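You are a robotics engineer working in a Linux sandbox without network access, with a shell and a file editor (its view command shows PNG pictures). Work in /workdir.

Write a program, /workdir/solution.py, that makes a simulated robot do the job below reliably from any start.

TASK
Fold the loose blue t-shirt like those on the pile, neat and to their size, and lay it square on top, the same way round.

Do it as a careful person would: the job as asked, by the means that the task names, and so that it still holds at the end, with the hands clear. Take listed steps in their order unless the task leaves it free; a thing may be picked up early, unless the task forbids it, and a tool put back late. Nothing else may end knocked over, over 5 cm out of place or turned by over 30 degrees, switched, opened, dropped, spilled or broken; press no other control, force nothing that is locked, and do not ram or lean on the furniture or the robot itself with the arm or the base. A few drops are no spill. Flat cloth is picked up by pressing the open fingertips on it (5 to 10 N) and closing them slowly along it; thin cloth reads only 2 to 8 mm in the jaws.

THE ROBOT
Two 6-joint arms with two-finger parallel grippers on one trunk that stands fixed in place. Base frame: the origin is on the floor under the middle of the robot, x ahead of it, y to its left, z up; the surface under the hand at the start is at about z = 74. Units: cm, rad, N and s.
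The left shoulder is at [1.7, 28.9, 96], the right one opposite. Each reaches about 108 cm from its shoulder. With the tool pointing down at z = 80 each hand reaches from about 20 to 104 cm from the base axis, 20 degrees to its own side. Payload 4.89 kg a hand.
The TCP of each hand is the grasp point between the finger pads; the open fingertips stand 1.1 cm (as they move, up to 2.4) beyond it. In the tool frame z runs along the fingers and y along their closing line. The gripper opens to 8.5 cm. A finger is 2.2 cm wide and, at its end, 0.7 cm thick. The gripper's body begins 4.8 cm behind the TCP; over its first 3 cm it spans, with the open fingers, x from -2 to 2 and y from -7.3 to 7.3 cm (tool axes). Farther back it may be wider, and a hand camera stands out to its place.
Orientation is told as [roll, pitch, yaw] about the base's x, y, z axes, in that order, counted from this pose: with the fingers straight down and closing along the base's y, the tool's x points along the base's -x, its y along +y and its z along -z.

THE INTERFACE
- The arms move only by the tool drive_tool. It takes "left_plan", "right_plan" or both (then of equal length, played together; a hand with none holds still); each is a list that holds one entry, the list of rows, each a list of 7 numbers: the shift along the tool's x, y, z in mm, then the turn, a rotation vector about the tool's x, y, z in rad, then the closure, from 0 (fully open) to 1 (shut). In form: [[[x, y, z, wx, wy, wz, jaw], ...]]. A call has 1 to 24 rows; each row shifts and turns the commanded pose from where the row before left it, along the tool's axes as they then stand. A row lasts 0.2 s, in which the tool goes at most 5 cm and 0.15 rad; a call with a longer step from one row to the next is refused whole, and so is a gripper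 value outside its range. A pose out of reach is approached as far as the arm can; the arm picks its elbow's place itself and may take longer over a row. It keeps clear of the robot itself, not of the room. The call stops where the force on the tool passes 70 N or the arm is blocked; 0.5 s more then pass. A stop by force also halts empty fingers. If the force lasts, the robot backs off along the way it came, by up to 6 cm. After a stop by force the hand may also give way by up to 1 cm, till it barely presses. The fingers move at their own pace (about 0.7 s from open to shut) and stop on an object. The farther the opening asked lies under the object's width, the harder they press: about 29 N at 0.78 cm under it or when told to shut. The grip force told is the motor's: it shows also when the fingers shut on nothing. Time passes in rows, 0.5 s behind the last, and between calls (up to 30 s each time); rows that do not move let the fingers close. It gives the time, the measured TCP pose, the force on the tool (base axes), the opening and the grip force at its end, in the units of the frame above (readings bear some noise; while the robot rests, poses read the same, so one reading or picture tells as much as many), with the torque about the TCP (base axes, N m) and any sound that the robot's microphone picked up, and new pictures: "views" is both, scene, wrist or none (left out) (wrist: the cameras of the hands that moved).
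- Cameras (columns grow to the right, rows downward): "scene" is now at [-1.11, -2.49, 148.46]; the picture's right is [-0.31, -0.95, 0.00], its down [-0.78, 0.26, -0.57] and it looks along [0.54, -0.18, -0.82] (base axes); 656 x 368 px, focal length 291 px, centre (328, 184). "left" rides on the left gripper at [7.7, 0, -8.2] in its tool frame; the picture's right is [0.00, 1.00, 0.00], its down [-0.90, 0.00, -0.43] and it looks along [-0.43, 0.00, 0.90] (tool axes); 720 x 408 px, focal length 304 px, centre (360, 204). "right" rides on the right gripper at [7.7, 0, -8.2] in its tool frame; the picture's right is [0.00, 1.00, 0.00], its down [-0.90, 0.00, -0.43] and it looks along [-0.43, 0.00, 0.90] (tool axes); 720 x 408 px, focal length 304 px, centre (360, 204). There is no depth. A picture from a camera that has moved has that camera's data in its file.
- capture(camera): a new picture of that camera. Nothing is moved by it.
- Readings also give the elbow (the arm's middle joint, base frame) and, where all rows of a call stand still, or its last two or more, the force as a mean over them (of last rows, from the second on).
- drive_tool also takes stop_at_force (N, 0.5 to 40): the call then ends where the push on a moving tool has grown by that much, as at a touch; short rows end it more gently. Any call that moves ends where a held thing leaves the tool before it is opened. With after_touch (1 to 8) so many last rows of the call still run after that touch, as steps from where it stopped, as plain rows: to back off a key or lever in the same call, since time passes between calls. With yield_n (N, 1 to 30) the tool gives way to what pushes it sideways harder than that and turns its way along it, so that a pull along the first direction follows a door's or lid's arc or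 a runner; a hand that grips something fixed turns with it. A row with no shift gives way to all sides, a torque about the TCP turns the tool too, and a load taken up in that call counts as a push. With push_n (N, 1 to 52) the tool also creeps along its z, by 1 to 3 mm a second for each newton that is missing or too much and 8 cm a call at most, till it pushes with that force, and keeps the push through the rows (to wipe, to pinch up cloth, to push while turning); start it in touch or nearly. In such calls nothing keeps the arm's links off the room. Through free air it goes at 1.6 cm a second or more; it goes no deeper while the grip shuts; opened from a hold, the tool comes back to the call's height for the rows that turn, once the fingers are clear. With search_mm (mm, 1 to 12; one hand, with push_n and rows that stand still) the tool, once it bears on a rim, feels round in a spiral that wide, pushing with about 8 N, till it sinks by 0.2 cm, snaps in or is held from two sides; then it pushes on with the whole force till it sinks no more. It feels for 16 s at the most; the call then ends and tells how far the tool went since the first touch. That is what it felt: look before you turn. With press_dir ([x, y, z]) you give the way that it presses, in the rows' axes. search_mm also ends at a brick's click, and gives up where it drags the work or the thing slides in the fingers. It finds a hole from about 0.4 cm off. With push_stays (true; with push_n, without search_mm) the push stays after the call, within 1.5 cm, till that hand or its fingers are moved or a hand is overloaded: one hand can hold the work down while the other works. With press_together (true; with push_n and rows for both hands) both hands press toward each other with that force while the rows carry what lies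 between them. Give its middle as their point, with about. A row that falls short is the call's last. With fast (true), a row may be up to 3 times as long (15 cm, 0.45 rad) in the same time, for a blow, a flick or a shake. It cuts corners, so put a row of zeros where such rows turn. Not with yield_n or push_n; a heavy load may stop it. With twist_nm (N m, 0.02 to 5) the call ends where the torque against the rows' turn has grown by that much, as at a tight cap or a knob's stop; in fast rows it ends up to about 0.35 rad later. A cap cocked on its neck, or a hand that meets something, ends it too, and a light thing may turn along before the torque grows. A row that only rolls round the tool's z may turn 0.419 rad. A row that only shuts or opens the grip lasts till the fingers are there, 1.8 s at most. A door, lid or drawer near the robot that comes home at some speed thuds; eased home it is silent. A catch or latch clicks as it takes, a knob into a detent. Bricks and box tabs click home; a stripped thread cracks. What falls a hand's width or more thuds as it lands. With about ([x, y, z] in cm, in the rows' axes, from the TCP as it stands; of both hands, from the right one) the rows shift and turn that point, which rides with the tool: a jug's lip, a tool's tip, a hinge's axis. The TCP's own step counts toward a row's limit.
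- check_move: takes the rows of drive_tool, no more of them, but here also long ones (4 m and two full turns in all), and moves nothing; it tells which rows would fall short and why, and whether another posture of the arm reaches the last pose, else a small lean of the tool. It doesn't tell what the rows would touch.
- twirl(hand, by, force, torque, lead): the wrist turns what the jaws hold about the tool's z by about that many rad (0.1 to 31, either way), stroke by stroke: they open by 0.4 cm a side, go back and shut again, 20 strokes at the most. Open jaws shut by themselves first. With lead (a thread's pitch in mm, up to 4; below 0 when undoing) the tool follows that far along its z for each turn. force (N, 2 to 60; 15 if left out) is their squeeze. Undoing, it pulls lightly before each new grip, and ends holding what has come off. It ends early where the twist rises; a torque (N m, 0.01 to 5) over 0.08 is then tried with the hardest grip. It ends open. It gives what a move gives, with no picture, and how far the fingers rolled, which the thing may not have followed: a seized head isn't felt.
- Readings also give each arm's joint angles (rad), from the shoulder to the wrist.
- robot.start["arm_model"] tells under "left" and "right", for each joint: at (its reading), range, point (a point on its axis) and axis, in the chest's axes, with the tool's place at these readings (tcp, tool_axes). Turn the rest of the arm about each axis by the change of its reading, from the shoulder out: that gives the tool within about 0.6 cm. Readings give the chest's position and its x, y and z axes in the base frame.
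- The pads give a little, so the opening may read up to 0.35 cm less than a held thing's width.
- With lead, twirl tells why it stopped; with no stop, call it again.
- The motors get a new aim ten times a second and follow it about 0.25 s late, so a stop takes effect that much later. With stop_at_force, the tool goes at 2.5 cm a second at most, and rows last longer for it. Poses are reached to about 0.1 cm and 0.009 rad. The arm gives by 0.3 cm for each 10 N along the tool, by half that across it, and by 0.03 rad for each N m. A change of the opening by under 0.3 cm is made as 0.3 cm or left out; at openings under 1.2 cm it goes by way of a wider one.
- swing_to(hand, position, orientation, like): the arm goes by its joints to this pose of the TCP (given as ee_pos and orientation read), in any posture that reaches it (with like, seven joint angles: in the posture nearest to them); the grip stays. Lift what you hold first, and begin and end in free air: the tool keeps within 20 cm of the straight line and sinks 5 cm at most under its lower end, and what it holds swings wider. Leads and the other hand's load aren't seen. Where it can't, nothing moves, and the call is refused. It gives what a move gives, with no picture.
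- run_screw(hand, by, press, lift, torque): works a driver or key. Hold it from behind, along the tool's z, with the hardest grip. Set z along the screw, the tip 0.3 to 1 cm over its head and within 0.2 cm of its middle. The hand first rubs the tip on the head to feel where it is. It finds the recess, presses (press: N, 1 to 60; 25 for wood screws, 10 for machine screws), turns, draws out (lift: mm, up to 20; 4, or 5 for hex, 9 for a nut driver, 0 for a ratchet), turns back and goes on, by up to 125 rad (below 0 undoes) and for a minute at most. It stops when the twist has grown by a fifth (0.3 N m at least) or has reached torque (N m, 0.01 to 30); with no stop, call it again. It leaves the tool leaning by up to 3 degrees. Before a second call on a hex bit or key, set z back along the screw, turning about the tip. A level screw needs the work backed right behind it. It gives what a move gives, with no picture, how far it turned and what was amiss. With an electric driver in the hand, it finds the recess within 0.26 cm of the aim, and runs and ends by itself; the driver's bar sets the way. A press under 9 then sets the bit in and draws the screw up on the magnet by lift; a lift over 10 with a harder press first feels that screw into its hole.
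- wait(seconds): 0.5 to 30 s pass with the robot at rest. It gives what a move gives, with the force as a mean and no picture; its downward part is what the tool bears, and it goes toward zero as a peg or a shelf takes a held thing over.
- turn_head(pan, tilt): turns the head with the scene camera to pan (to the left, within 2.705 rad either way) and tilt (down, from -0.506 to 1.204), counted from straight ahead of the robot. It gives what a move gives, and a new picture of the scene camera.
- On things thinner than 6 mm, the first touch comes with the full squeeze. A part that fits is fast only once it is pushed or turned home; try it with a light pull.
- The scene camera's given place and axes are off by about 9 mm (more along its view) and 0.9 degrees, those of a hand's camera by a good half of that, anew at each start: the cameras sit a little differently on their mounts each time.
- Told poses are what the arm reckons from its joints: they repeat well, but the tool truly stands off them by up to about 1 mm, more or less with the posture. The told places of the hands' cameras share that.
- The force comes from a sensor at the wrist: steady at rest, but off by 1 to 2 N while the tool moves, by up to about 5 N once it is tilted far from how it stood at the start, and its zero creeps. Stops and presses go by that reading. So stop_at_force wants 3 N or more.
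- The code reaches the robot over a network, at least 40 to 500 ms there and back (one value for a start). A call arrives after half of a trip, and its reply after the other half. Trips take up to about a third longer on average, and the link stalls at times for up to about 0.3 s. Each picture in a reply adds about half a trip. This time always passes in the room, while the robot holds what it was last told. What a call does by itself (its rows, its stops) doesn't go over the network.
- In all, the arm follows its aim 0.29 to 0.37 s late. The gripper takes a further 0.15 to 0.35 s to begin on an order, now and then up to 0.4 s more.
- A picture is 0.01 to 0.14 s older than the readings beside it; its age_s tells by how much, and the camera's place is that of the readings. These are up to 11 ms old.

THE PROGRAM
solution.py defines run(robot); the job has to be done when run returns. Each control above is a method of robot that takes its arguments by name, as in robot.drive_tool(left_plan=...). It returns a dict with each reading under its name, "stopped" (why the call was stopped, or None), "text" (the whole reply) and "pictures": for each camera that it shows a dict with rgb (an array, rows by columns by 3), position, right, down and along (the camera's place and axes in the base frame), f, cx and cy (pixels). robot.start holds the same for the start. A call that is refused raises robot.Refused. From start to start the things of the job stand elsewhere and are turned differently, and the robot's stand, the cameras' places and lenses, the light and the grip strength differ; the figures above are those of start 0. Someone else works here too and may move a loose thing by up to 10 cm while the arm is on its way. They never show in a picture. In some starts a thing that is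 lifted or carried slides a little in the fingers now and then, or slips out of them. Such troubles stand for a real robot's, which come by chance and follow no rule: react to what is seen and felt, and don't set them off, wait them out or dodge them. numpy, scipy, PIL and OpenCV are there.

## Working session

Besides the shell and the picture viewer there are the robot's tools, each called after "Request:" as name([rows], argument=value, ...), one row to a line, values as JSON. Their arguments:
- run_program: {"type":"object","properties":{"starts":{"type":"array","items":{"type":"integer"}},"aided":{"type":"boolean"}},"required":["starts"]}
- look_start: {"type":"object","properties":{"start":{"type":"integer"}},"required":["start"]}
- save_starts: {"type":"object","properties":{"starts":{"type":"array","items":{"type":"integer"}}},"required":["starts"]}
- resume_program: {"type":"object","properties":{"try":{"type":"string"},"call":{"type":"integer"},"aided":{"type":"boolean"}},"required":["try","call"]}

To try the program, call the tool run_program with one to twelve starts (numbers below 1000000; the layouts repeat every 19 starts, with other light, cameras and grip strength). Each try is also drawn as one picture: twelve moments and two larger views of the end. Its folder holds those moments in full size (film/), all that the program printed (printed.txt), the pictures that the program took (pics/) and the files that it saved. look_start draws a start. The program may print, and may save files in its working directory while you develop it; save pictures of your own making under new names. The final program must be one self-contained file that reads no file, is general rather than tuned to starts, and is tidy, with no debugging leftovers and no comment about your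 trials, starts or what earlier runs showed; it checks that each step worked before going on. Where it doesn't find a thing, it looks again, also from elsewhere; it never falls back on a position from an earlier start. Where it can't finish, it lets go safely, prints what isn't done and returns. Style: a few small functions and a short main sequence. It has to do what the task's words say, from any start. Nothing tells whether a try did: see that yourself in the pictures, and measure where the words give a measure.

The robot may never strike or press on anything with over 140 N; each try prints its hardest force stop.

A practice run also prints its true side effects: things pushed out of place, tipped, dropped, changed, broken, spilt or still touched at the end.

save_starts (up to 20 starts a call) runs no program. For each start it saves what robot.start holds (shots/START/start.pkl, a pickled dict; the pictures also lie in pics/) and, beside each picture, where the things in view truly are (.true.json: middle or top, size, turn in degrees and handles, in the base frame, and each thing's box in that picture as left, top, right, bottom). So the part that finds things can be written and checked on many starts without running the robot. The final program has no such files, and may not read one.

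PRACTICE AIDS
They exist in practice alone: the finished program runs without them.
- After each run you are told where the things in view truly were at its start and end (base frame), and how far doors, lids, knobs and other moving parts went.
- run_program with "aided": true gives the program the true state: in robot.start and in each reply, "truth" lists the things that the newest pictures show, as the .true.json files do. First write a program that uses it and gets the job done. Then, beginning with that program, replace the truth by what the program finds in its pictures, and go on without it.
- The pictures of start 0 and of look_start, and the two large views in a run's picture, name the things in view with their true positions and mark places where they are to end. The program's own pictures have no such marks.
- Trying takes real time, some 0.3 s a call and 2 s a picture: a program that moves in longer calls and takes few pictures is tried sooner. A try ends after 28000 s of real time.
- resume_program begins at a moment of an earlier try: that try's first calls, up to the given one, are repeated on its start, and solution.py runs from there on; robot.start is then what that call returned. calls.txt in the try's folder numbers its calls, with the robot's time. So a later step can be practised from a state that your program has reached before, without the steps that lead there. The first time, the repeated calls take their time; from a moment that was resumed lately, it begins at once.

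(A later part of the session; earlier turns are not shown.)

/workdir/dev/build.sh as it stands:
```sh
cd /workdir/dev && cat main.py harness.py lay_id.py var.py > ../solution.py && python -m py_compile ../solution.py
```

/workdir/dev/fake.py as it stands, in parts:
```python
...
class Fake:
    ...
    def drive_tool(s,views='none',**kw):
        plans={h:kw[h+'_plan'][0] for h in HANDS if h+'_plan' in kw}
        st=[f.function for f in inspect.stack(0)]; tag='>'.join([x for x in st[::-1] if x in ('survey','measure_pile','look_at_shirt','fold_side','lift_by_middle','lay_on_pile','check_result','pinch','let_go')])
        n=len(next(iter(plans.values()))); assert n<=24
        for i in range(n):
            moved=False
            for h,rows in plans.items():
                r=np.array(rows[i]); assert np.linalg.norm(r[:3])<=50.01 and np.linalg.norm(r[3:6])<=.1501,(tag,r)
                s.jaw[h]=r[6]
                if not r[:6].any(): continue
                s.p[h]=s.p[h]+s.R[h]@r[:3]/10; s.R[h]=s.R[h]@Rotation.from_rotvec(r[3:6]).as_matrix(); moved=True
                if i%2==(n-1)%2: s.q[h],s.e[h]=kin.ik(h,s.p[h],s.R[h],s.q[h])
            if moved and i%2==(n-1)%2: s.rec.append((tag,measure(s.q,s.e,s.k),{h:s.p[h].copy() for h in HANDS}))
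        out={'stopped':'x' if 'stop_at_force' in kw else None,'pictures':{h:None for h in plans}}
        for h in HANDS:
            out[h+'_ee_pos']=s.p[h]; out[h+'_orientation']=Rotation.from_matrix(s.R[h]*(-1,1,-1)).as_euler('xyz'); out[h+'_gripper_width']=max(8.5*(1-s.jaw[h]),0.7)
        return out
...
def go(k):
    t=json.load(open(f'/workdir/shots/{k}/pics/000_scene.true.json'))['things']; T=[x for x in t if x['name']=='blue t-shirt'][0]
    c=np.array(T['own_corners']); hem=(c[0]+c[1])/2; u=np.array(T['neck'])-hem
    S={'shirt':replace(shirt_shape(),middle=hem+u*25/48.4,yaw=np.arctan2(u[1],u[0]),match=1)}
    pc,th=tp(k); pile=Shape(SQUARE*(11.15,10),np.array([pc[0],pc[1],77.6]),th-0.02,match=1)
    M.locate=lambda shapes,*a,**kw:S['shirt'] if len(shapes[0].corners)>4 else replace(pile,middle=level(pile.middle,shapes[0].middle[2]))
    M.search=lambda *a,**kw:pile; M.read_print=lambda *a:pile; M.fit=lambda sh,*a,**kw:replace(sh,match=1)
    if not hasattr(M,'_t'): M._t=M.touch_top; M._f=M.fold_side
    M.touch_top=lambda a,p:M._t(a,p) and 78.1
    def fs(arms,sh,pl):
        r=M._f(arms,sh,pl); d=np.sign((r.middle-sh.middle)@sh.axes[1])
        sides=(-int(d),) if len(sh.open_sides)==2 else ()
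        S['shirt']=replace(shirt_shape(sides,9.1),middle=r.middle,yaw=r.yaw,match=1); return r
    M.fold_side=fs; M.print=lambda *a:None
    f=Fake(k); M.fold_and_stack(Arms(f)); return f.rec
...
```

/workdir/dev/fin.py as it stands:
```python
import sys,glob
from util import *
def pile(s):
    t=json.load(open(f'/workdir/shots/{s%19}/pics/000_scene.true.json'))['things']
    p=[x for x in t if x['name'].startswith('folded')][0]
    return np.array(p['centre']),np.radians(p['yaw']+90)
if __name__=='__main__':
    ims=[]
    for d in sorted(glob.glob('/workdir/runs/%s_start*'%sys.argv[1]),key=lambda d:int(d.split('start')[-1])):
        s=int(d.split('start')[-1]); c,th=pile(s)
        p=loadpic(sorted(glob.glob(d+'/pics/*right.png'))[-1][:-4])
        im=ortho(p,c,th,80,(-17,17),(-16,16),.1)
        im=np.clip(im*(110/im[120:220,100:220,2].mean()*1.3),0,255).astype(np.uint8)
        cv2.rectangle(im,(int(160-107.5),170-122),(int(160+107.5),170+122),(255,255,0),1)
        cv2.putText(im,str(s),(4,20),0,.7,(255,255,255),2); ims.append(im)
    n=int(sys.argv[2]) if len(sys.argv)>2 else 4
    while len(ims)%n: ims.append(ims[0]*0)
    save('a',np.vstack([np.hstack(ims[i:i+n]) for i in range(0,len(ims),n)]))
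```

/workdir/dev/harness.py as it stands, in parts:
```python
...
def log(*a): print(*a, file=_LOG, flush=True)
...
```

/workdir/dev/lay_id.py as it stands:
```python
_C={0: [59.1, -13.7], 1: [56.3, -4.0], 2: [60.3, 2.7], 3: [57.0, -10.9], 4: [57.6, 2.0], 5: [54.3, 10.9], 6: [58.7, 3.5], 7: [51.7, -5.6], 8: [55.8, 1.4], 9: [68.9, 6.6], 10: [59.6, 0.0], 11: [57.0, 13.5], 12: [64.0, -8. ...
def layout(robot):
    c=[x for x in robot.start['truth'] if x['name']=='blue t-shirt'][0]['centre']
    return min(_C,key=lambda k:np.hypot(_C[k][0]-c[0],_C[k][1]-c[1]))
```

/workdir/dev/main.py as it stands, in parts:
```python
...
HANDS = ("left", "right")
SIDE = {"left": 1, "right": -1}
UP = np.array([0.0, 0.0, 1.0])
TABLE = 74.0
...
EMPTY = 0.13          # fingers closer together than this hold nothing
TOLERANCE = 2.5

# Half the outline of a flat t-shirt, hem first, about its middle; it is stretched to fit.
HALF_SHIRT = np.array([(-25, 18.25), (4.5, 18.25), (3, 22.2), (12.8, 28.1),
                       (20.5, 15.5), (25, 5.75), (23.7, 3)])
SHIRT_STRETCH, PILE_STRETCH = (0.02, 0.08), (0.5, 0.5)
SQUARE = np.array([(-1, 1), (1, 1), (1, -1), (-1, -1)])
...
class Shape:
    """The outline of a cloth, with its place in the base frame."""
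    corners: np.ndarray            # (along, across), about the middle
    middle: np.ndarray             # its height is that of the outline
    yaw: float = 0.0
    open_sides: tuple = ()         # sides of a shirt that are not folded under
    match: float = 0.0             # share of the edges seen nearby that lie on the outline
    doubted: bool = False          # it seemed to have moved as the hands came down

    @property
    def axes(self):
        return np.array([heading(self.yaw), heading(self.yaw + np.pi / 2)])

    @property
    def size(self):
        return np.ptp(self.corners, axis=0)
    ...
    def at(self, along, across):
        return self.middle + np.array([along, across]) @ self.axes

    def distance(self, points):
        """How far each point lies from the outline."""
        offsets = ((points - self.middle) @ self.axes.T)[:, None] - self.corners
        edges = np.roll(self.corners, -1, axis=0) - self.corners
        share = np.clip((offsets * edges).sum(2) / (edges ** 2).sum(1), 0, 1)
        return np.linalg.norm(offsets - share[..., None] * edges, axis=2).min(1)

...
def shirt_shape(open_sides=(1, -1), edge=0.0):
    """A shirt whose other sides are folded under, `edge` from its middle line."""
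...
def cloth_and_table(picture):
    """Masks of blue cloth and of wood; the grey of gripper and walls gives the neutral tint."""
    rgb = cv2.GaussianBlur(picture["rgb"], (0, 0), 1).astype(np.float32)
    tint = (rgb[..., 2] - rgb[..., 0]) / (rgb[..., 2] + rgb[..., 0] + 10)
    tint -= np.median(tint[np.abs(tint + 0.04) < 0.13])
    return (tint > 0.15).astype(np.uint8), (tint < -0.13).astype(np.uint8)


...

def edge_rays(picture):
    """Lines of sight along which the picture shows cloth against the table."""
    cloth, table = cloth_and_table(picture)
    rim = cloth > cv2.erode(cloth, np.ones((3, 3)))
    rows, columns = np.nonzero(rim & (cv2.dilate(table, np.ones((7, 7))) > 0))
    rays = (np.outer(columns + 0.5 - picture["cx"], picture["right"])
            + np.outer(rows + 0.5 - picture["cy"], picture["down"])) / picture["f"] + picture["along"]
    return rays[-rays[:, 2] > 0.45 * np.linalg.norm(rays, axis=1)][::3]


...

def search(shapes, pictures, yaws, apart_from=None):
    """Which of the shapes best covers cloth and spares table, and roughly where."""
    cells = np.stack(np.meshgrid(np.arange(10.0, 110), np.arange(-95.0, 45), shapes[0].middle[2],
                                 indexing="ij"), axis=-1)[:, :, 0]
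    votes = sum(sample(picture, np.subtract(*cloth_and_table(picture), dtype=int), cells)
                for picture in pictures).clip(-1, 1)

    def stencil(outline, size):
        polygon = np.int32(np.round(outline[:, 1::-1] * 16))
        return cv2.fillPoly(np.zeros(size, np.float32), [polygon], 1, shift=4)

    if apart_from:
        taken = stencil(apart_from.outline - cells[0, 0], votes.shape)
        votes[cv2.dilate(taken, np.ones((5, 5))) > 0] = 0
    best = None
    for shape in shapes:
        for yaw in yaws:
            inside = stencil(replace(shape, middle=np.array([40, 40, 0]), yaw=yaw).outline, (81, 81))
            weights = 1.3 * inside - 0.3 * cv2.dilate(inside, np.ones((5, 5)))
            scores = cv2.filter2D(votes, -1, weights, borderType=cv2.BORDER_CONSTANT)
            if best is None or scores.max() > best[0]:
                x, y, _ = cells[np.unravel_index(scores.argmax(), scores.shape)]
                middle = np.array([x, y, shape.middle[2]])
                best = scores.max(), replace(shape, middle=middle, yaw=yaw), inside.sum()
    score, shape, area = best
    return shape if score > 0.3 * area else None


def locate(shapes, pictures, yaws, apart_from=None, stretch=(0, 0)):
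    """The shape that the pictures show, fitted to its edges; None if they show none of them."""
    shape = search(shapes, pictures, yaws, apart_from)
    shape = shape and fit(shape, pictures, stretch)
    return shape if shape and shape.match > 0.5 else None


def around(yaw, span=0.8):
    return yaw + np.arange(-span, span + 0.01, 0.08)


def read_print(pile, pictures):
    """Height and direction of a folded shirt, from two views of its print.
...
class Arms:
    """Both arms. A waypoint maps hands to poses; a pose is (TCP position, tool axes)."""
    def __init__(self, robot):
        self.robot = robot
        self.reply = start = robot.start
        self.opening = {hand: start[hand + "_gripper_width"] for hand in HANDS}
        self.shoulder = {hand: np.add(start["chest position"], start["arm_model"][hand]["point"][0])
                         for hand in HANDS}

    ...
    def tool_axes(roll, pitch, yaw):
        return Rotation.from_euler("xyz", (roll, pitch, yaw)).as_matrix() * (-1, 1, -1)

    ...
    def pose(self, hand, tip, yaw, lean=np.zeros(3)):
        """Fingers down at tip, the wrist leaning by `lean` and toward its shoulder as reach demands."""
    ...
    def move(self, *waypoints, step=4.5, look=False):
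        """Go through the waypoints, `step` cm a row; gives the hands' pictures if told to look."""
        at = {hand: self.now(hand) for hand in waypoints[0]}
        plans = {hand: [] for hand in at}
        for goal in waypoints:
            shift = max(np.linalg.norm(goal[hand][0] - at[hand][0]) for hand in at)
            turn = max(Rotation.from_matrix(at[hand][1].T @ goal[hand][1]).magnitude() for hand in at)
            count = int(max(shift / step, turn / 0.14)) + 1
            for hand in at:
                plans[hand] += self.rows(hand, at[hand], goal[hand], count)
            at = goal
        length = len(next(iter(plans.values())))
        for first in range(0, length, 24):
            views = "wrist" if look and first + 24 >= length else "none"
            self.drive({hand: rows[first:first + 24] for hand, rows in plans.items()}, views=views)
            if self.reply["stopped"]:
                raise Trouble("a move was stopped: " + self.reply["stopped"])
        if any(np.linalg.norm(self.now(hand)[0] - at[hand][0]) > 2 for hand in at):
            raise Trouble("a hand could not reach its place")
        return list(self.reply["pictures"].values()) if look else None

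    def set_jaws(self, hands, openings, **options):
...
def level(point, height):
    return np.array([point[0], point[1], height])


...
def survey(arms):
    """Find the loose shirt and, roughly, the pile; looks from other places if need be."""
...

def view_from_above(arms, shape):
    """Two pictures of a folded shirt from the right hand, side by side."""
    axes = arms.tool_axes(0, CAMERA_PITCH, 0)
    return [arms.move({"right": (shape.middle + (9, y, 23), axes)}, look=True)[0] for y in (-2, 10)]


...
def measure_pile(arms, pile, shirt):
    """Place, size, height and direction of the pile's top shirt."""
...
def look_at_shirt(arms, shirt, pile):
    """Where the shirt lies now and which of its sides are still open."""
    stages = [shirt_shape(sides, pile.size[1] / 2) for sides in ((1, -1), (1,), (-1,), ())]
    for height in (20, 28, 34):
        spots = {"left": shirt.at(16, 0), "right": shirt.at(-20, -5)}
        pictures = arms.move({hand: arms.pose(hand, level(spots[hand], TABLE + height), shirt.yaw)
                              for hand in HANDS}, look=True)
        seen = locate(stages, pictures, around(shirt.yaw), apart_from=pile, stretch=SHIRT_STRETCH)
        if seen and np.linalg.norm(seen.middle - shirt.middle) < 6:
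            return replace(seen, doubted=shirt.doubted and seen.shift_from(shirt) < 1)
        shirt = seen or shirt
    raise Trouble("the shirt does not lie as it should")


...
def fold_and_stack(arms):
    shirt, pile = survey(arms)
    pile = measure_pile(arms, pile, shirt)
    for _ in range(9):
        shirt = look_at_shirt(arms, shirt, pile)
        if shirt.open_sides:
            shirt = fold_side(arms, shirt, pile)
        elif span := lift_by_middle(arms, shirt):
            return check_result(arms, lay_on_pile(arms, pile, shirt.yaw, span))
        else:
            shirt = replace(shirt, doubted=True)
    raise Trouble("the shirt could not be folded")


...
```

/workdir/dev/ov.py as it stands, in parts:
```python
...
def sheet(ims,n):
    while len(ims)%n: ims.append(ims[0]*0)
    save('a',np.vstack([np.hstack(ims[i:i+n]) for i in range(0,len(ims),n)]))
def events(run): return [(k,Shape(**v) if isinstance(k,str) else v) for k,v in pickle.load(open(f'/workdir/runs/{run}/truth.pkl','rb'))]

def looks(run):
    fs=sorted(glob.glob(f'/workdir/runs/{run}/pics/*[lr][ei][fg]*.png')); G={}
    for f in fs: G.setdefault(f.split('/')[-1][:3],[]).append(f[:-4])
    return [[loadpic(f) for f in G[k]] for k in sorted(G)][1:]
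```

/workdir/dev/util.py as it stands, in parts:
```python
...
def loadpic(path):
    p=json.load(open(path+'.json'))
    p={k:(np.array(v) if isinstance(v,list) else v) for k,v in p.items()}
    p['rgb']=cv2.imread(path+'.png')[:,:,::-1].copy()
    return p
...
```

```bash
cd /workdir/dev; python - <<'EOF'
from ov import *
from fin import pile as tp
for run in ['011_start243']:
    E=events(run)
    print([v for k,v in E if not isinstance(k,str) and v['name']=='blue t-shirt'][-1])
    print([v for k,v in E if not isinstance(k,str) and v['name']!='blue t-shirt'][-1])
for d in sorted(glob.glob('/workdir/runs/01[01]_start*')):
    run=d.split('/')[-1]; s=int(run.split('start')[-1]); c,th=tp(s); E=events(run)
    fr=Shape(SQUARE*(12.2,10.75),np.array([*c[:2],80.]),th); loc=lambda p:((np.array(p)-fr.middle)@fr.axes.T).round(1)
    T=[v for k,v in E if not isinstance(k,str) and v['name']=='blue t-shirt'][-1]
    print(run,T.get('size'),round((T.get('yaw',0)-np.degrees(th)+45)%90-45,1),loc(T['centre']),loc(T['corners']).tolist())
import pickle
for k in (0,1,2,3,100,101):
    st=pickle.load(open(f'/workdir/shots/{k}/start.pkl','rb'))
    for h in HANDS:
        p=st['pictures'][h]; R=Arms.tool_axes(*st[h+'_orientation'])
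        print(k,h,(np.array(p['position'])-st[h+'_ee_pos'])@R,np.array(p['along'])@R,np.array(p['right'])@R,p['f'],p['cx'],p['cy'],p['rgb'].shape)
ims=[]
for k in (0,1,2,3,100,101):
    st=pickle.load(open(f'/workdir/shots/{k}/start.pkl','rb'))
    for h in HANDS: ims.append(st['pictures'][h]['rgb'][160:,130:590])
sheet(ims,4)
EOF
```

```text
{'name': 'blue t-shirt', 'centre': [37.6, -48.3, 79.4], 'corners': [[25.9, -39.8, 79.0], [26.4, -57.3, 79.5], [47.6, -59.7, 81.0], [48.6, -36.5, 78.7]], 'top_z': 81.8, 'own_corners': [[49.9, -40.3, 78.5], [50.3, -55.5, 78.6], [44.3, -45.6, 78.6], [41.1, -53.8, 79.5]], 'lies_open': 0.28, 'neck': [48.9, -47.6, 79.1]}
{'name': 'folded blue t-shirt', 'centre': [38.7, -48.5, 77.1], 'size': [21.5, 24.4, 2.1], 'yaw': -88.0, 'tilt': 0, 'foot_top_z': [76.1, 78.1]}
010_start210 None 10.0 [1.  0.2] [[-10.0, -8.8], [12.3, -9.1], [12.3, 10.6], [-9.1, 9.6]]
010_start212 None -1.0 [-1.   0.2] [[-11.0, 9.9], [-11.4, -9.1], [9.4, -10.7], [10.8, 10.1]]
010_start213 None -32.0 [-1.  -0.2] [[-11.2, 9.3], [-12.1, -9.0], [9.5, -11.2], [9.3, 10.7]]
010_start214 None -25.0 [-0.5 -0.6] [[-11.3, 9.2], [-11.3, -9.4], [10.9, -10.7], [9.7, 10.9]]
010_start215 None 9.0 [-0.4  0.6] [[-11.5, -8.3], [10.3, -10.0], [11.1, 10.6], [-10.7, 10.6]]
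010_start216 None 4.0 [-0.6 -0.6] [[-12.0, -9.3], [9.7, -11.3], [11.8, 8.8], [-10.8, 9.4]]
010_start217 None 26.0 [13.2 -0.2] [[6.8, -9.5], [16.8, -8.6], [20.0, 6.2], [11.0, 9.4]]
010_start219 None 0.0 [-1.4  0.3] [[-12.7, -8.3], [9.9, -10.5], [9.2, 11.8], [-11.3, 10.0]]
010_start223 None -5.0 [11.9 41.9] [[-12.0, 59.1], [-15.2, 32.7], [32.2, 27.4], [27.6, 63.0]]
010_start224 None -2.0 [-0.2 -0.7] [[-11.7, -8.6], [10.1, -12.4], [10.5, 10.0], [-10.5, 9.3]]
010_start225 None -3.0 [-1.4  0.2] [[-12.0, 10.0], [-12.1, -9.3], [9.5, -11.4], [9.5, 10.1]]
010_start226 None -12.0 [13.1 -0.4] [[9.6, 9.0], [8.1, -8.0], [16.1, -11.9], [18.1, 9.1]]
011_start228 None -24.0 [ 0.1 -1. ] [[-9.8, 9.0], [-10.9, -10.6], [9.2, -13.1], [9.8, 13.2]]
011_start230 None -18.0 [-0.6 -0.5] [[-11.7, 9.3], [-12.7, -8.5], [9.1, -13.1], [10.1, 10.6]]
011_start233 None -25.0 [-1.4  0.2] [[-12.3, 9.9], [-12.7, -8.0], [9.4, -10.7], [10.0, 9.2]]
011_start236 None 26.0 [-1.7  0.4] [[-12.9, -8.1], [8.7, -11.4], [9.0, 11.2], [-12.1, 10.8]]
011_start237 None 10.0 [-1.3  0.3] [[-12.1, -9.0], [8.1, -11.5], [10.5, 11.3], [-12.0, 9.6]]
011_start239 None 20.0 [-1.4  0.9] [[-11.6, -8.4], [8.4, -11.3], [9.0, 11.3], [-12.4, 9.8]]
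011_start240 None -14.0 [-2.1 -0. ] [[-12.9, 9.4], [-12.9, -9.2], [8.1, -11.3], [8.4, 11.0]]
011_start241 None 17.0 [-1.4  0.1] [[-13.0, -8.0], [8.4, -11.4], [9.6, 10.1], [-11.5, 9.3]]
011_start242 None -5.0 [-1.7  0. ] [[-12.2, 10.1], [-12.0, -8.8], [8.8, -10.7], [9.0, 11.0]]
011_start243 None -2.0 [-1.1  0.2] [[-12.5, 9.1], [-12.6, -8.4], [8.5, -11.5], [10.3, 11.6]]
011_start245 None -12.0 [-1.3  0.4] [[-12.4, 8.5], [-12.6, -8.3], [8.5, -10.8], [8.9, 11.6]]
011_start246 None 6.0 [-0.3 -0.4] [[-12.5, -8.6], [10.2, -11.9], [12.1, 9.6], [-11.0, 9.3]]
0 left [ 7.73 -0.02 -8.09] [-0.43 -0.    0.9 ] [-0.  1.  0.] 303.5 360.0 204.0 (408, 720, 3)
0 right [ 7.74  0.03 -8.11] [-0.43 -0.    0.9 ] [-0.  1.  0.] 303.5 360.0 204.0 (408, 720, 3)
1 left [ 7.67  0.02 -8.11] [-0.43  0.    0.9 ] [0. 1. 0.] 303.5 360.0 204.0 (408, 720, 3)
1 right [ 7.64 -0.01 -8.09] [-0.43  0.    0.9 ] [0. 1. 0.] 303.5 360.0 204.0 (408, 720, 3)
2 left [ 7.73  0.03 -8.13] [-0.43  0.    0.9 ] [ 0.  1. -0.] 303.5 360.0 204.0 (408, 720, 3)
2 right [ 7.73  0.02 -8.08] [-0.43  0.    0.9 ] [ 0.  1. -0.] 303.5 360.0 204.0 (408, 720, 3)
3 left [ 7.72 -0.   -8.08] [-0.43 -0.    0.9 ] [-0.  1.  0.] 303.5 360.0 204.0 (408, 720, 3)
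3 right [ 7.69 -0.09 -8.12] [-0.43 -0.    0.9 ] [0. 1. 0.] 303.5 360.0 204.0 (408, 720, 3)
100 left [ 7.65 -0.01 -8.11] [-0.43  0.    0.9 ] [ 0.  1. -0.] 303.5 360.0 204.0 (408, 720, 3)
100 right [ 7.68 -0.03 -8.1 ] [-0.43  0.    0.9 ] [ 0.  1. -0.] 303.5 360.0 204.0 (408, 720, 3)
101 left [ 7.72  0.01 -8.15] [-0.43  0.    0.9 ] [-0.  1. -0.] 303.5 360.0 204.0 (408, 720, 3)
101 right [ 7.65  0.05 -8.1 ] [-0.43  0.    0.9 ] [ 0.  1. -0.] 303.5 360.0 204.0 (408, 720, 3)
```

View /workdir/my/a.png

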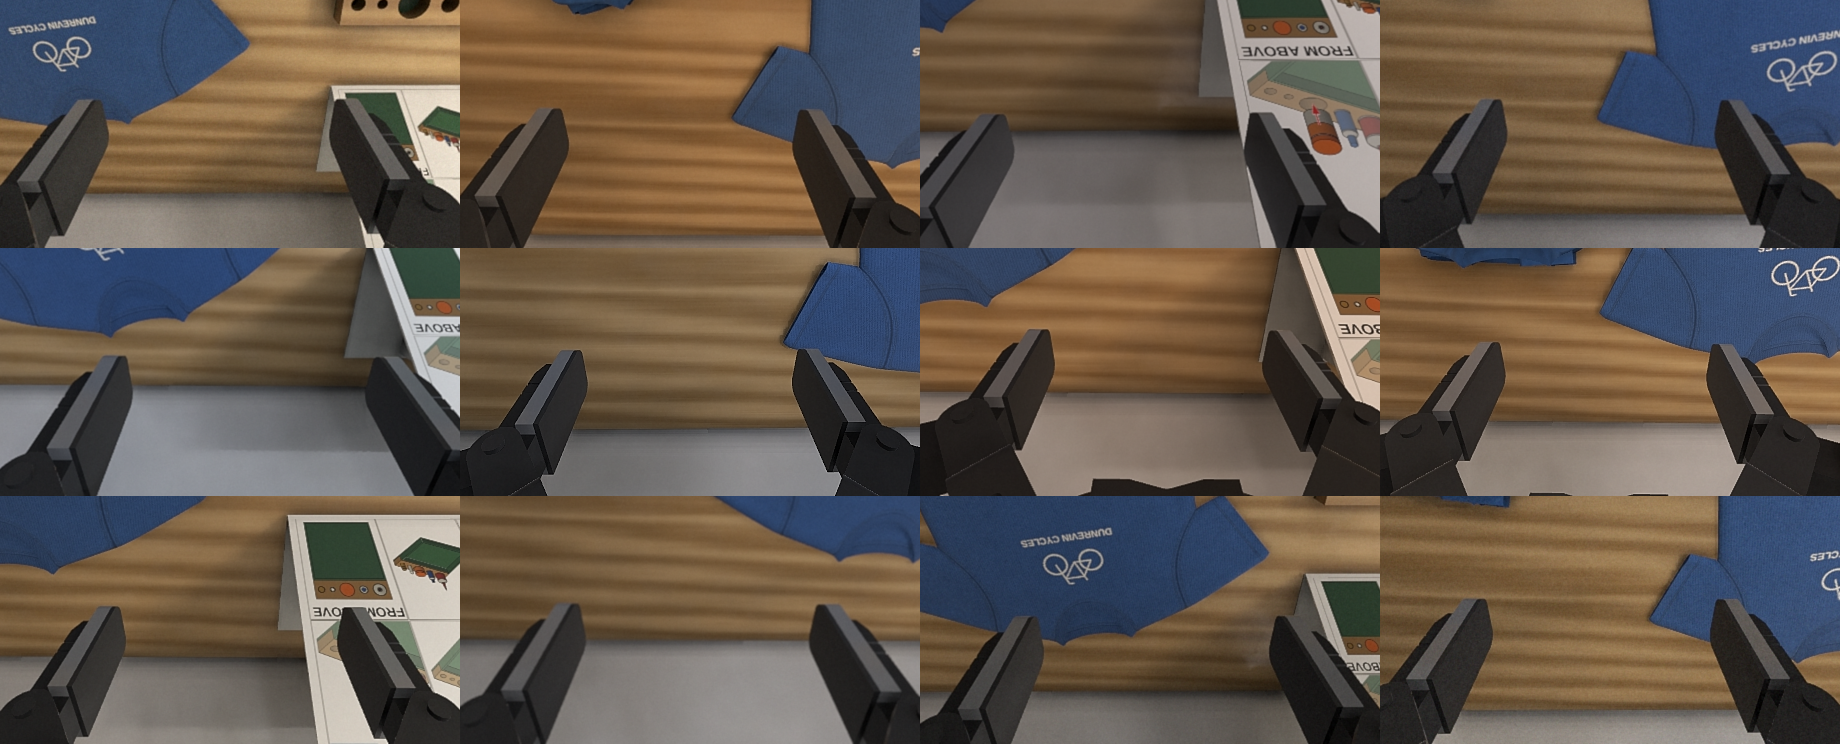

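```bash
cd /workdir/dev; cp main.py main_v2.py; python - <<'EOF'
s=open('main.py').read()
def rep(a,b):
    global s
    assert s.count(a)==1,(a,s.count(a))
    s=s.replace(a,b)
i=s.index('def edge_rays'); j=s.index('def search')
s=s[:i]+'''def edge_sights(picture):
    """Lines of sight, in the camera's axes, along which the picture shows cloth against the table."""
    cloth, table = cloth_and_table(picture)
    rim = cloth > cv2.erode(cloth, np.ones((3, 3)))
    rows, columns = np.nonzero(rim & (cv2.dilate(table, np.ones((7, 7))) > 0))
    sights = np.c_[columns + 0.5 - picture["cx"], rows + 0.5 - picture["cy"], np.full(len(rows), picture["f"])]
    steep = -(sights @ camera_axes(picture))[:, 2] > 0.45 * np.linalg.norm(sights, axis=1)
    return sights[steep][::3]


def camera_axes(picture):
    return np.array([picture[name] for name in CAMERA_AXES])


def remounted(picture, error):
    """The picture with its camera shifted and turned by `error`, which is in the camera's axes."""
    axes = camera_axes(picture)
    turned = axes + np.cross(error[3:] @ axes, axes)
    return {**picture, "position": picture["position"] + error[:3] @ axes, **dict(zip(CAMERA_AXES, turned))}


def on_plane(picture, sights, height):
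    rays = sights @ camera_axes(picture)
    return picture["position"] + rays * (height - picture["position"][2]) / rays[:, 2:]


def fit(shape, pictures, stretch=(0, 0), shift=4.0, mount=()):
    """Shift, turn and stretch a shape onto the edges of cloth near it.

    `stretch` is how uncertain its length and width are, as shares, and `shift` how uncertain
    its place is. With `mount`, the uncertainty of the cameras' mounts, these are fitted too.
    """
    sights = [edge_sights(picture) for picture in pictures]
    spread = np.array([shift, shift, shift / 25, *stretch, *mount, *mount])

    def changed(x):
        dx, dy, turn, *grown = (x * spread)[:5]
        errors = dict(zip(HANDS, (x * spread)[5:].reshape(2, 6))) if mount else None
        return replace(shape, middle=shape.middle + (dx, dy, 0), yaw=shape.yaw + turn,
                       corners=shape.corners * np.add(grown, 1), mount_errors=errors)

    def misses(x):
        guess = changed(x)
        cameras = [remounted(p, guess.mount_errors[p["hand"]]) if mount else p for p in pictures]
        return guess.distance(np.vstack([on_plane(*view, shape.middle[2]) for view in zip(cameras, sights)]))

    def costs(x, near):
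        miss = misses(x)[near]
        return np.r_[WEIGHT * miss / np.sqrt(len(miss) * (1 + miss / 0.4)), x]

    x = np.zeros(len(spread))
    for reach in (4.0, 2.0, 1.2):
        near = misses(x) < reach
        if near.sum() < 30:
            return replace(shape, match=0.0)
        x = least_squares(costs, x, args=(near,), ftol=1e-4).x
    miss = misses(x)
    return replace(changed(x), match=np.mean(miss[miss < 5] < 1.0))


'''+s[j:]
rep('''    doubted: bool = False ''','''    mount_errors: dict = None      # how each hand's camera sits off its told place, if fitted
    doubted: bool = False ''')
rep('''TOLERANCE = 2.5
''','''TOLERANCE = 2.5
WEIGHT = 20
CAMERA_AXES = ("right", "down", "along")
MOUNT_SPREAD = (0.5, 0.5, 1.0, 0.01, 0.01, 0.01)
''')
rep('''        self.shoulder = {''','''        self.mount_errors = dict.fromkeys(HANDS, np.zeros(6))
        self.shoulder = {''')
rep('''        return list(self.reply["pictures"].values()) if look else None
''','''        return [remounted({**picture, "hand": hand}, self.mount_errors[hand])
                for hand, picture in self.reply["pictures"].items()] if look else None
''')
rep('''def view_from_above(''','''def view_shirt(arms, shirt, height, turn=0.0):
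    """Pictures of the shirt's collar end from the left hand and of its hem end from the right."""
    spots = {"left": shirt.at(16, 0), "right": shirt.at(-20, -5)}
    return arms.move({hand: arms.pose(hand, level(spots[hand], TABLE + height), shirt.yaw - SIDE[hand] * turn)
                      for hand in HANDS}, look=True)


def calibrate(arms, shirt):
    """Learn how the cameras sit on the hands, by looking at the flat shirt from several sides."""
    pictures = view_shirt(arms, shirt, 26) + view_shirt(arms, shirt, 12, 1.3) + view_shirt(arms, shirt, 14)
    shirt = fit(shirt, pictures, SHIRT_STRETCH, mount=MOUNT_SPREAD)
    arms.mount_errors = shirt.mount_errors
    return shirt


def view_from_above(''')
rep('''        spots = {"left": shirt.at(16, 0), "right": shirt.at(-20, -5)}
        pictures = arms.move({hand: arms.pose(hand, level(spots[hand], TABLE + height), shirt.yaw)
                              for hand in HANDS}, look=True)
''','''        pictures = view_shirt(arms, shirt, height)
''')
rep('''    pile = measure_pile(arms, pile, shirt)
''','''    shirt = calibrate(arms, shirt)
    pile = measure_pile(arms, pile, shirt)
''')
open('main.py','w').write(s)
EOF
sed -i "s/('survey','measure_pile'/('survey','calibrate','measure_pile'/; s/M.fit=lambda sh,\*a,\*\*kw:replace(sh,match=1)/M.fit=lambda sh,*a,**kw:replace(sh,match=1,mount_errors=dict.fromkeys(HANDS)); M.remounted=lambda *a:None/; s/{h:None for h in plans}/{h:{} for h in plans}/" fake.py; python fake.py | grep -v '^[0-9]* $'
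cat > var.py <<'EOF'
def variant(robot):
    global fold_and_stack
    def fold_and_stack(arms):
        shirt, pile = survey(arms)
        shirt = calibrate(arms, shirt)
        log(arms.mount_errors)
        view_from_above(arms, pile)
        look_at_shirt(arms, shirt, pile)
EOF
sh build.sh
```

```text
8 wall 9.0 lay_on_pile@[ 60 -55 104]
14 fore 16.2 fold_side>pinch@[44  7 83]
min {'wrists': 13.8, 'upper': 16.2, 'fore': 16.2, 'wall': 9.0, 'cam': 6.5, 'back': 10.5, 'reach': -0.0, 'elbow': 2.4, 'roll': 3.9}
```

Request:
run_program(starts=[228,230,233,236,237,239,240,241,242,243,245,246], aided=true)

```text
start 228: the program ran to its end; ended at 17 s after 7 calls; force stops 0; side effects: none; picture: runs/012_start228/film.png
truly, at the start (base frame, cm): blue t-shirt middle [59.1, -13.7, 74.2], its own corners (two of the hem, then the upper outer ends) [[30.8, 0.8, 74.2], [35.9, -35.3, 74.3], [75.5, -39.1, 74.3], [67.8, 15.3, 74.3]], the middle of its top edge [81.3, -10.5, 74.2], 100% lying open; folded blue t-shirt middle [46.0, -52.5, 77.1], turned -66.0 degrees; folded blue t-shirt middle [46.8, -51.6, 75.0], turned -69.0 degrees; puncture caddy middle [49.0, 38.5, 75.5], turned -90.0 degrees
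truly, at the end (base frame, cm): blue t-shirt middle [59.1, -13.7, 74.2], its own corners (two of the hem, then the upper outer ends) [[30.8, 0.8, 74.2], [35.9, -35.3, 74.3], [75.5, -39.1, 74.3], [67.8, 15.3, 74.3]], the middle of its top edge [81.3, -10.5, 74.2], 100% lying open; folded blue t-shirt middle [46.0, -52.5, 77.1], turned -66.0 degrees; folded blue t-shirt middle [46.8, -51.6, 75.0], turned -69.0 degrees

start 230: the program ran to its end; ended at 21 s after 7 calls; force stops 0; side effects: none; picture: runs/012_start230/film.png
truly, at the start (base frame, cm): blue t-shirt middle [60.3, 2.7, 74.2], its own corners (two of the hem, then the upper outer ends) [[30.6, 14.0, 74.2], [39.6, -21.3, 74.3], [79.3, -20.7, 74.3], [65.8, 32.5, 74.3]], the middle of its top edge [82.0, 8.3, 74.2], 100% lying open; folded blue t-shirt middle [42.1, -43.6, 77.1], turned -72.0 degrees; folded blue t-shirt middle [43.0, -42.3, 75.0], turned -75.0 degrees
truly, at the end (base frame, cm): blue t-shirt middle [60.3, 2.7, 74.2], its own corners (two of the hem, then the upper outer ends) [[30.6, 14.0, 74.2], [39.6, -21.3, 74.3], [79.3, -20.7, 74.3], [65.8, 32.5, 74.3]], the middle of its top edge [82.0, 8.3, 74.2], 100% lying open; folded blue t-shirt middle [42.1, -43.6, 77.1], turned -72.0 degrees; folded blue t-shirt middle [43.0, -42.3, 75.0], turned -75.0 degrees

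start 233: the program ran to its end; ended at 21 s after 7 calls; force stops 0; side effects: none; picture: runs/012_start233/film.png
truly, at the start (base frame, cm): blue t-shirt middle [54.3, 10.9, 74.2], its own corners (two of the hem, then the upper outer ends) [[28.6, 29.5, 74.2], [28.1, -7.0, 74.3], [66.6, -16.7, 74.3], [67.4, 38.1, 74.3]], the middle of its top edge [76.7, 10.6, 74.2], 100% lying open; folded blue t-shirt middle [50.5, -39.5, 77.1], turned -65.0 degrees; folded blue t-shirt middle [51.2, -38.7, 75.0], turned -67.0 degrees; puncture caddy middle [44.0, 58.5, 75.5], turned -90.0 degrees; caddy leaflet middle [78.9, 70.0, 87.3], turned -90.0 degrees
truly, at the end (base frame, cm): blue t-shirt middle [54.3, 10.9, 74.2], its own corners (two of the hem, then the upper outer ends) [[28.6, 29.5, 74.2], [28.1, -7.0, 74.3], [66.6, -16.7, 74.3], [67.4, 38.1, 74.3]], the middle of its top edge [76.7, 10.6, 74.2], 100% lying open

start 236: the program ran to its end; ended at 22 s after 7 calls; force stops 0; side effects: none; picture: runs/012_start236/film.png
truly, at the start (base frame, cm): blue t-shirt middle [55.8, 1.4, 74.2], its own corners (two of the hem, then the upper outer ends) [[28.3, 17.2, 74.2], [31.6, -19.1, 74.3], [70.9, -24.8, 74.3], [65.9, 29.9, 74.3]], the middle of its top edge [78.1, 3.4, 74.2], 100% lying open; folded blue t-shirt middle [52.6, -43.3, 77.1], turned -116.0 degrees; folded blue t-shirt middle [53.6, -42.8, 75.0], turned -119.0 degrees; puncture caddy middle [44.0, 53.5, 75.5], turned -90.0 degrees; caddy leaflet middle [78.8, 65.0, 87.3], turned -90.0 degrees
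truly, at the end (base frame, cm): blue t-shirt middle [55.8, 1.4, 74.2], its own corners (two of the hem, then the upper outer ends) [[28.3, 17.2, 74.2], [31.6, -19.1, 74.3], [70.9, -24.8, 74.3], [65.9, 29.9, 74.3]], the middle of its top edge [78.1, 3.4, 74.2], 100% lying open

start 237: the program ran to its end; ended at 20 s after 7 calls; force stops 0; side effects: none; picture: runs/012_start237/film.png
truly, at the start (base frame, cm): blue t-shirt middle [68.9, 6.7, 74.2], its own corners (two of the hem, then the upper outer ends) [[42.0, 23.5, 74.2], [44.0, -12.9, 74.3], [83.1, -20.0, 74.3], [80.1, 34.8, 74.3]], the middle of its top edge [91.3, 7.9, 74.2], 100% lying open; folded blue t-shirt middle [52.8, -40.9, 77.1], turned -100.0 degrees; folded blue t-shirt middle [53.8, -41.3, 75.0], turned -102.0 degrees; puncture caddy middle [54.0, 53.5, 75.5], turned -90.0 degrees
truly, at the end (base frame, cm): blue t-shirt middle [68.9, 6.7, 74.2], its own corners (two of the hem, then the upper outer ends) [[42.0, 23.5, 74.2], [44.0, -12.9, 74.3], [83.1, -20.0, 74.3], [80.1, 34.8, 74.3]], the middle of its top edge [91.3, 7.9, 74.2], 100% lying open

start 239: the program ran to its end; ended at 26 s after 7 calls; force stops 0; side effects: none; picture: runs/012_start239/film.png
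truly, at the start (base frame, cm): blue t-shirt middle [57.0, 13.5, 74.2], its own corners (two of the hem, then the upper outer ends) [[28.3, 27.0, 74.2], [34.5, -9.0, 74.3], [74.2, -11.4, 74.3], [64.8, 42.7, 74.3]], the middle of its top edge [79.1, 17.3, 74.2], 100% lying open; folded blue t-shirt middle [59.4, -35.8, 77.1], turned -110.0 degrees; folded blue t-shirt middle [60.4, -35.6, 75.0], turned -113.0 degrees; puncture caddy middle [49.0, 58.5, 75.5], turned -90.0 degrees
truly, at the end (base frame, cm): blue t-shirt middle [57.0, 13.5, 74.2], its own corners (two of the hem, then the upper outer ends) [[28.3, 27.0, 74.2], [34.5, -9.0, 74.3], [74.2, -11.4, 74.3], [64.8, 42.7, 74.3]], the middle of its top edge [79.1, 17.3, 74.2], 100% lying open

start 240: the program ran to its end; ended at 18 s after 7 calls; force stops 0; side effects: none; picture: runs/012_start240/film.png
truly, at the start (base frame, cm): blue t-shirt middle [64.0, -8.1, 74.2], its own corners (two of the hem, then the upper outer ends) [[37.8, 9.8, 74.2], [38.3, -26.7, 74.3], [77.1, -35.3, 74.3], [76.3, 19.6, 74.3]], the middle of its top edge [86.4, -7.7, 74.2], 100% lying open; folded blue t-shirt middle [48.4, -60.1, 77.1], turned -76.0 degrees; folded blue t-shirt middle [49.4, -58.9, 75.0], turned -78.0 degrees; puncture caddy middle [49.0, 38.5, 75.5], turned -90.0 degrees
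truly, at the end (base frame, cm): blue t-shirt middle [64.0, -8.1, 74.2], its own corners (two of the hem, then the upper outer ends) [[37.8, 9.8, 74.2], [38.3, -26.7, 74.3], [77.1, -35.3, 74.3], [76.3, 19.6, 74.3]], the middle of its top edge [86.4, -7.7, 74.2], 100% lying open

start 241: the program ran to its end; ended at 18 s after 7 calls; force stops 0; side effects: none; picture: runs/012_start241/film.png
truly, at the start (base frame, cm): blue t-shirt middle [60.3, -1.2, 74.2], its own corners (two of the hem, then the upper outer ends) [[29.7, 7.2, 74.2], [42.1, -27.1, 74.3], [81.6, -22.7, 74.3], [63.0, 28.9, 74.3]], the middle of its top edge [81.4, 6.4, 74.2], 100% lying open; folded blue t-shirt middle [49.0, -50.9, 77.1], turned -107.0 degrees; folded blue t-shirt middle [50.0, -50.9, 75.0], turned -110.0 degrees; puncture caddy middle [44.0, 48.5, 75.5], turned -90.0 degrees
truly, at the end (base frame, cm): blue t-shirt middle [60.3, -1.2, 74.2], its own corners (two of the hem, then the upper outer ends) [[29.7, 7.2, 74.2], [42.1, -27.1, 74.3], [81.6, -22.7, 74.3], [63.0, 28.9, 74.3]], the middle of its top edge [81.4, 6.4, 74.2], 100% lying open; folded blue t-shirt middle [49.0, -50.9, 77.1], turned -107.0 degrees; folded blue t-shirt middle [50.0, -50.9, 75.0], turned -110.0 degrees

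start 242: the program ran to its end; ended at 22 s after 7 calls; force stops 0; side effects: none; picture: runs/012_start242/film.png
truly, at the start (base frame, cm): blue t-shirt middle [66.7, 9.5, 74.2], its own corners (two of the hem, then the upper outer ends) [[41.4, 28.6, 74.2], [40.1, -7.8, 74.3], [78.4, -18.4, 74.3], [80.3, 36.4, 74.3]], the middle of its top edge [89.1, 8.7, 74.2], 100% lying open; folded blue t-shirt middle [58.3, -40.6, 77.1], turned -85.0 degrees; folded blue t-shirt middle [59.5, -39.8, 75.0], turned -87.0 degrees; puncture caddy middle [54.0, 58.5, 75.5], turned -90.0 degrees
truly, at the end (base frame, cm): blue t-shirt middle [66.7, 9.5, 74.2], its own corners (two of the hem, then the upper outer ends) [[41.4, 28.6, 74.2], [40.1, -7.8, 74.3], [78.4, -18.4, 74.3], [80.3, 36.4, 74.3]], the middle of its top edge [89.1, 8.7, 74.2], 100% lying open

start 243: the program ran to its end; ended at 18 s after 7 calls; force stops 0; side effects: none; picture: runs/012_start243/film.png
truly, at the start (base frame, cm): blue t-shirt middle [60.3, 0.5, 74.2], its own corners (two of the hem, then the upper outer ends) [[29.2, 6.8, 74.2], [43.8, -26.6, 74.3], [82.9, -19.6, 74.3], [61.0, 30.7, 74.3]], the middle of its top edge [80.9, 9.4, 74.2], 100% lying open; folded blue t-shirt middle [38.8, -48.5, 77.1], turned -88.0 degrees; folded blue t-shirt middle [39.6, -48.0, 75.0], turned -91.0 degrees; puncture caddy middle [44.0, 48.5, 75.5], turned -90.0 degrees
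truly, at the end (base frame, cm): blue t-shirt middle [60.3, 0.5, 74.2], its own corners (two of the hem, then the upper outer ends) [[29.2, 6.8, 74.2], [43.8, -26.6, 74.3], [82.9, -19.6, 74.3], [61.0, 30.7, 74.3]], the middle of its top edge [80.9, 9.4, 74.2], 100% lying open; folded blue t-shirt middle [38.8, -48.5, 77.1], turned -88.0 degrees; folded blue t-shirt middle [39.6, -48.0, 75.0], turned -91.0 degrees

start 245: the program ran to its end; ended at 19 s after 7 calls; force stops 0; side effects: none; picture: runs/012_start245/film.png
truly, at the start (base frame, cm): blue t-shirt middle [50.6, -1.8, 74.2], its own corners (two of the hem, then the upper outer ends) [[23.1, 14.0, 74.2], [26.4, -22.3, 74.3], [65.7, -28.0, 74.3], [60.7, 26.7, 74.3]], the middle of its top edge [72.9, 0.2, 74.2], 100% lying open; folded blue t-shirt middle [45.3, -53.2, 77.1], turned -78.0 degrees; folded blue t-shirt middle [46.3, -51.9, 75.0], turned -80.0 degrees; puncture caddy middle [44.0, 48.5, 75.5], turned -90.0 degrees
truly, at the end (base frame, cm): blue t-shirt middle [50.6, -1.8, 74.2], its own corners (two of the hem, then the upper outer ends) [[23.1, 14.0, 74.2], [26.4, -22.3, 74.3], [65.7, -28.0, 74.3], [60.7, 26.7, 74.3]], the middle of its top edge [72.9, 0.2, 74.2], 100% lying open

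start 246: the program ran to its end; ended at 19 s after 7 calls; force stops 0; side effects: none; picture: runs/012_start246/film.png
truly, at the start (base frame, cm): blue t-shirt middle [56.8, 2.5, 74.2], its own corners (two of the hem, then the upper outer ends) [[31.3, 21.3, 74.2], [30.4, -15.2, 74.3], [68.9, -25.2, 74.3], [70.1, 29.6, 74.3]], the middle of its top edge [79.2, 2.0, 74.2], 100% lying open; folded blue t-shirt middle [47.3, -50.4, 77.1], turned -96.0 degrees; folded blue t-shirt middle [48.2, -50.7, 75.0], turned -99.0 degrees; puncture caddy middle [44.0, 48.5, 75.5], turned -90.0 degrees
truly, at the end (base frame, cm): blue t-shirt middle [56.8, 2.5, 74.2], its own corners (two of the hem, then the upper outer ends) [[31.3, 21.3, 74.2], [30.4, -15.2, 74.3], [68.9, -25.2, 74.3], [70.1, 29.6, 74.3]], the middle of its top edge [79.2, 2.0, 74.2], 100% lying open
```

```bash
cd /workdir/dev; cat > cal.py <<'EOF'
import sys,glob,json,time
import main as M
from main import *
from util import loadpic
from fin import pile as tp
from multiprocessing import Pool
np.set_printoptions(precision=2,suppress=True,linewidth=220,sign=' ',floatmode='fixed')
def L(run):
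    fs=sorted(glob.glob(f'/workdir/runs/{run}/pics/*[lr][ei][fg]*.png')); G={}
    for f in fs: G.setdefault(f.split('/')[-1][:3],[]).append(dict(loadpic(f[:-4]),hand='left' if 'left' in f else 'right'))
    return [G[k] for k in sorted(G)][1:]
def true_shirt(k):
    t=json.load(open(f'/workdir/shots/{k%19}/pics/000_scene.true.json'))['things']; T=[x for x in t if x['name']=='blue t-shirt'][0]
    c=np.array(T['own_corners']); hem=(c[0]+c[1])/2; u=np.array(T['neck'])-hem
    return replace(shirt_shape(),middle=hem+u*25/48.4,yaw=np.arctan2(u[1],u[0]))
def err(s,t): return np.r_[(s.middle-t.middle)@t.axes.T,np.degrees(s.yaw-t.yaw)]
def go(a):
    run,idx,W=a; M.WEIGHT=W
    k=int(run.split('start')[1]); P=L(run); T=true_shirt(k)
    s0=locate([shirt_shape()],P[0],around(0,1),stretch=SHIRT_STRETCH)
    t=time.time(); s=fit(s0,sum([P[i] for i in idx],[]),SHIRT_STRETCH,mount=MOUNT_SPREAD); t=time.time()-t
    C=[[remounted(p,s.mount_errors[p['hand']]) for p in g] for g in P]; M.WEIGHT=20
    s2=fit(s,C[6],SHIRT_STRETCH); s3=fit(s,P[6],SHIRT_STRETCH)
    pc,th=tp(k); PT=Shape(SQUARE*(12.2,10.75),np.array([*pc[:2],78.1]),th)
    pics=C[4]+C[5]; p=locate([Shape(SQUARE*11,(TABLE+3)*UP)],pics,around(0),apart_from=s,stretch=PILE_STRETCH); p=fit(read_print(p,pics),pics,PILE_STRETCH)
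    return np.r_[err(s3,T),err(s2,T),s2.size,s.match,err(p,PT),p.middle[2],p.size,t],s.mount_errors
if __name__=='__main__':
    runs=sorted(d.split('/')[-1] for d in glob.glob('/workdir/runs/012_*'))
    for idx,W in eval(sys.argv[1]):
        with Pool() as p: R=p.map(go,[(r,idx,W) for r in runs])
        A=np.array([r[0] for r in R]); print(idx,W)
        if len(sys.argv)>2:
            for r,x in zip(runs,R): print(r[-3:],x[0])
        print('mean',A.mean(0)); print('sd  ',A.std(0))
        E=np.array([e for r in R for e in r[1].values()])*(1,1,1,57,57,57); print('mount mean',E.mean(0),'sd',E.std(0))
EOF
OMP_NUM_THREADS=1 python cal.py "[((1,2,3),20)]" v;  OMP_NUM_THREADS=1 python cal.py "[((1,2,3),60),((1,2),20),((1,2),60),((0,2),40),((0,1,2),40)]"
```

```text
(1, 2, 3) 20
228 [-0.35 -0.07  0.25 -0.07  0.10  0.16 49.69 56.20  1.00 -0.03 -0.17 -1.78 77.00 22.73 20.34  0.67]
230 [-0.68  0.34  0.69 -0.12  0.16 -0.13 49.76 56.20  1.00  0.09  0.20 -2.07 77.90 22.29 19.96  0.65]
233 [-0.20  0.49 -0.07 -0.01  0.07  0.13 49.67 55.53  1.00  0.25  0.03 -0.95 77.30 22.53 20.11  0.69]
236 [ 0.01  0.71 -0.09  0.07  0.25 -0.11 49.61 55.93  1.00 -0.09  0.05 -2.20 77.00 22.56 20.52  0.66]
237 [ 0.54 -0.12  0.34  0.03  0.04  0.19 49.53 55.35  1.00  0.13  0.10 -1.94 77.10 22.34 20.35  0.69]
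239 [ 0.24  0.25 -0.14 -0.04  0.08 -0.21 49.54 55.98  1.00  0.04  0.07 -2.37 77.50 22.17 20.11  0.58]
240 [ 0.04 -0.26  0.24 -0.09 -0.05  0.25 49.91 55.98  1.00 -0.01 -0.20 -1.07 77.60 22.42 20.14  0.59]
241 [-0.06  0.30 -0.12  0.04  0.15  0.16 49.86 56.27  1.00 -0.09 -0.07 -2.24 77.10 22.55 20.46  0.62]
242 [ 0.26 -0.26  0.00 -0.03  0.01  0.27 49.82 55.84  1.00  0.07  0.02 -2.51 77.50 22.36 20.20  0.60]
243 [ 0.28  0.25  0.30  0.10  0.14  0.40 49.86 55.86  1.00  0.05 -0.23 -2.44 76.80 22.88 20.61  0.63]
245 [ 0.04 -0.06 -0.11 -0.02  0.01  0.02 49.72 56.05  1.00  0.02  0.02 -1.18 77.60 22.45 20.11  0.62]
246 [ 0.51  0.03 -0.01  0.12  0.10  0.14 49.78 56.07  1.00  0.22  0.09 -2.70 77.70 22.27 20.08  0.63]
mean [ 0.05  0.13  0.11 -0.00  0.09  0.11 49.73 55.94  1.00  0.05 -0.01 -1.95 77.34 22.46 20.25  0.64]
sd   [ 0.34  0.29  0.25  0.07  0.08  0.17  0.12  0.26  0.00  0.10  0.13  0.57  0.33  0.19  0.19  0.03]
mount mean [ 0.01  0.00 -0.17  0.05 -0.01 -0.15] sd [ 0.24  0.27  0.52  0.22  0.16  0.13]
(1, 2, 3) 60
mean [ 0.05  0.13  0.11 -0.02  0.09  0.36 49.77 56.07  1.00  0.09 -0.11 -1.61 77.47 22.50 20.27  0.66]
sd   [ 0.34  0.29  0.24  0.05  0.05  0.13  0.08  0.14  0.00  0.07  0.12  0.63  0.21  0.18  0.17  0.04]
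mount mean [ 0.05  0.01 -0.28  0.04  0.00 -0.43] sd [ 0.38  0.41  0.60  0.38  0.28  0.25]
(1, 2) 20
mean [ 0.05  0.13  0.11 -0.01  0.05  0.14 49.71 55.91  1.00  0.03 -0.05 -1.96 77.27 22.46 20.24  0.41]
sd   [ 0.34  0.29  0.25  0.06  0.07  0.17  0.12  0.23  0.00  0.09  0.13  0.57  0.38  0.20  0.20  0.04]
mount mean [-0.01  0.01 -0.15  0.08  0.00 -0.16] sd [ 0.26  0.24  0.54  0.23  0.17  0.14]
(1, 2) 60
mean [ 0.05  0.13  0.11 -0.00  0.08  0.34 49.71 56.06  1.00  0.11 -0.13 -1.67 77.42 22.50 20.26  0.44]
sd   [ 0.34  0.29  0.24  0.05  0.06  0.15  0.08  0.07  0.00  0.08  0.13  0.64  0.29  0.19  0.17  0.05]
mount mean [ 0.02  0.09 -0.25  0.15  0.03 -0.39] sd [ 0.41  0.37  0.63  0.35  0.28  0.27]
(0, 2) 40
mean [ 0.05  0.13  0.11 -0.04 -0.04  0.06 49.59 55.99  1.00  0.02 -0.08 -2.10 77.08 22.45 20.24  0.46]
sd   [ 0.33  0.29  0.25  0.06  0.16  0.13  0.11  0.26  0.00  0.11  0.15  0.52  0.35  0.19  0.18  0.05]
mount mean [-0.23 -0.03 -0.15  0.06  0.19 -0.14] sd [ 0.32  0.29  0.61  0.29  0.28  0.29]
(0, 1, 2) 40
mean [ 0.05  0.13  0.11  0.02  0.05  0.00 49.57 55.92  1.00  0.07 -0.05 -2.19 77.14 22.45 20.23  0.67]
sd   [ 0.34  0.29  0.25  0.06  0.09  0.09  0.07  0.18  0.00  0.07  0.11  0.59  0.26  0.18  0.17  0.10]
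mount mean [-0.09 -0.00 -0.11  0.03  0.10 -0.01] sd [ 0.41  0.33  0.60  0.22  0.36  0.31]
```

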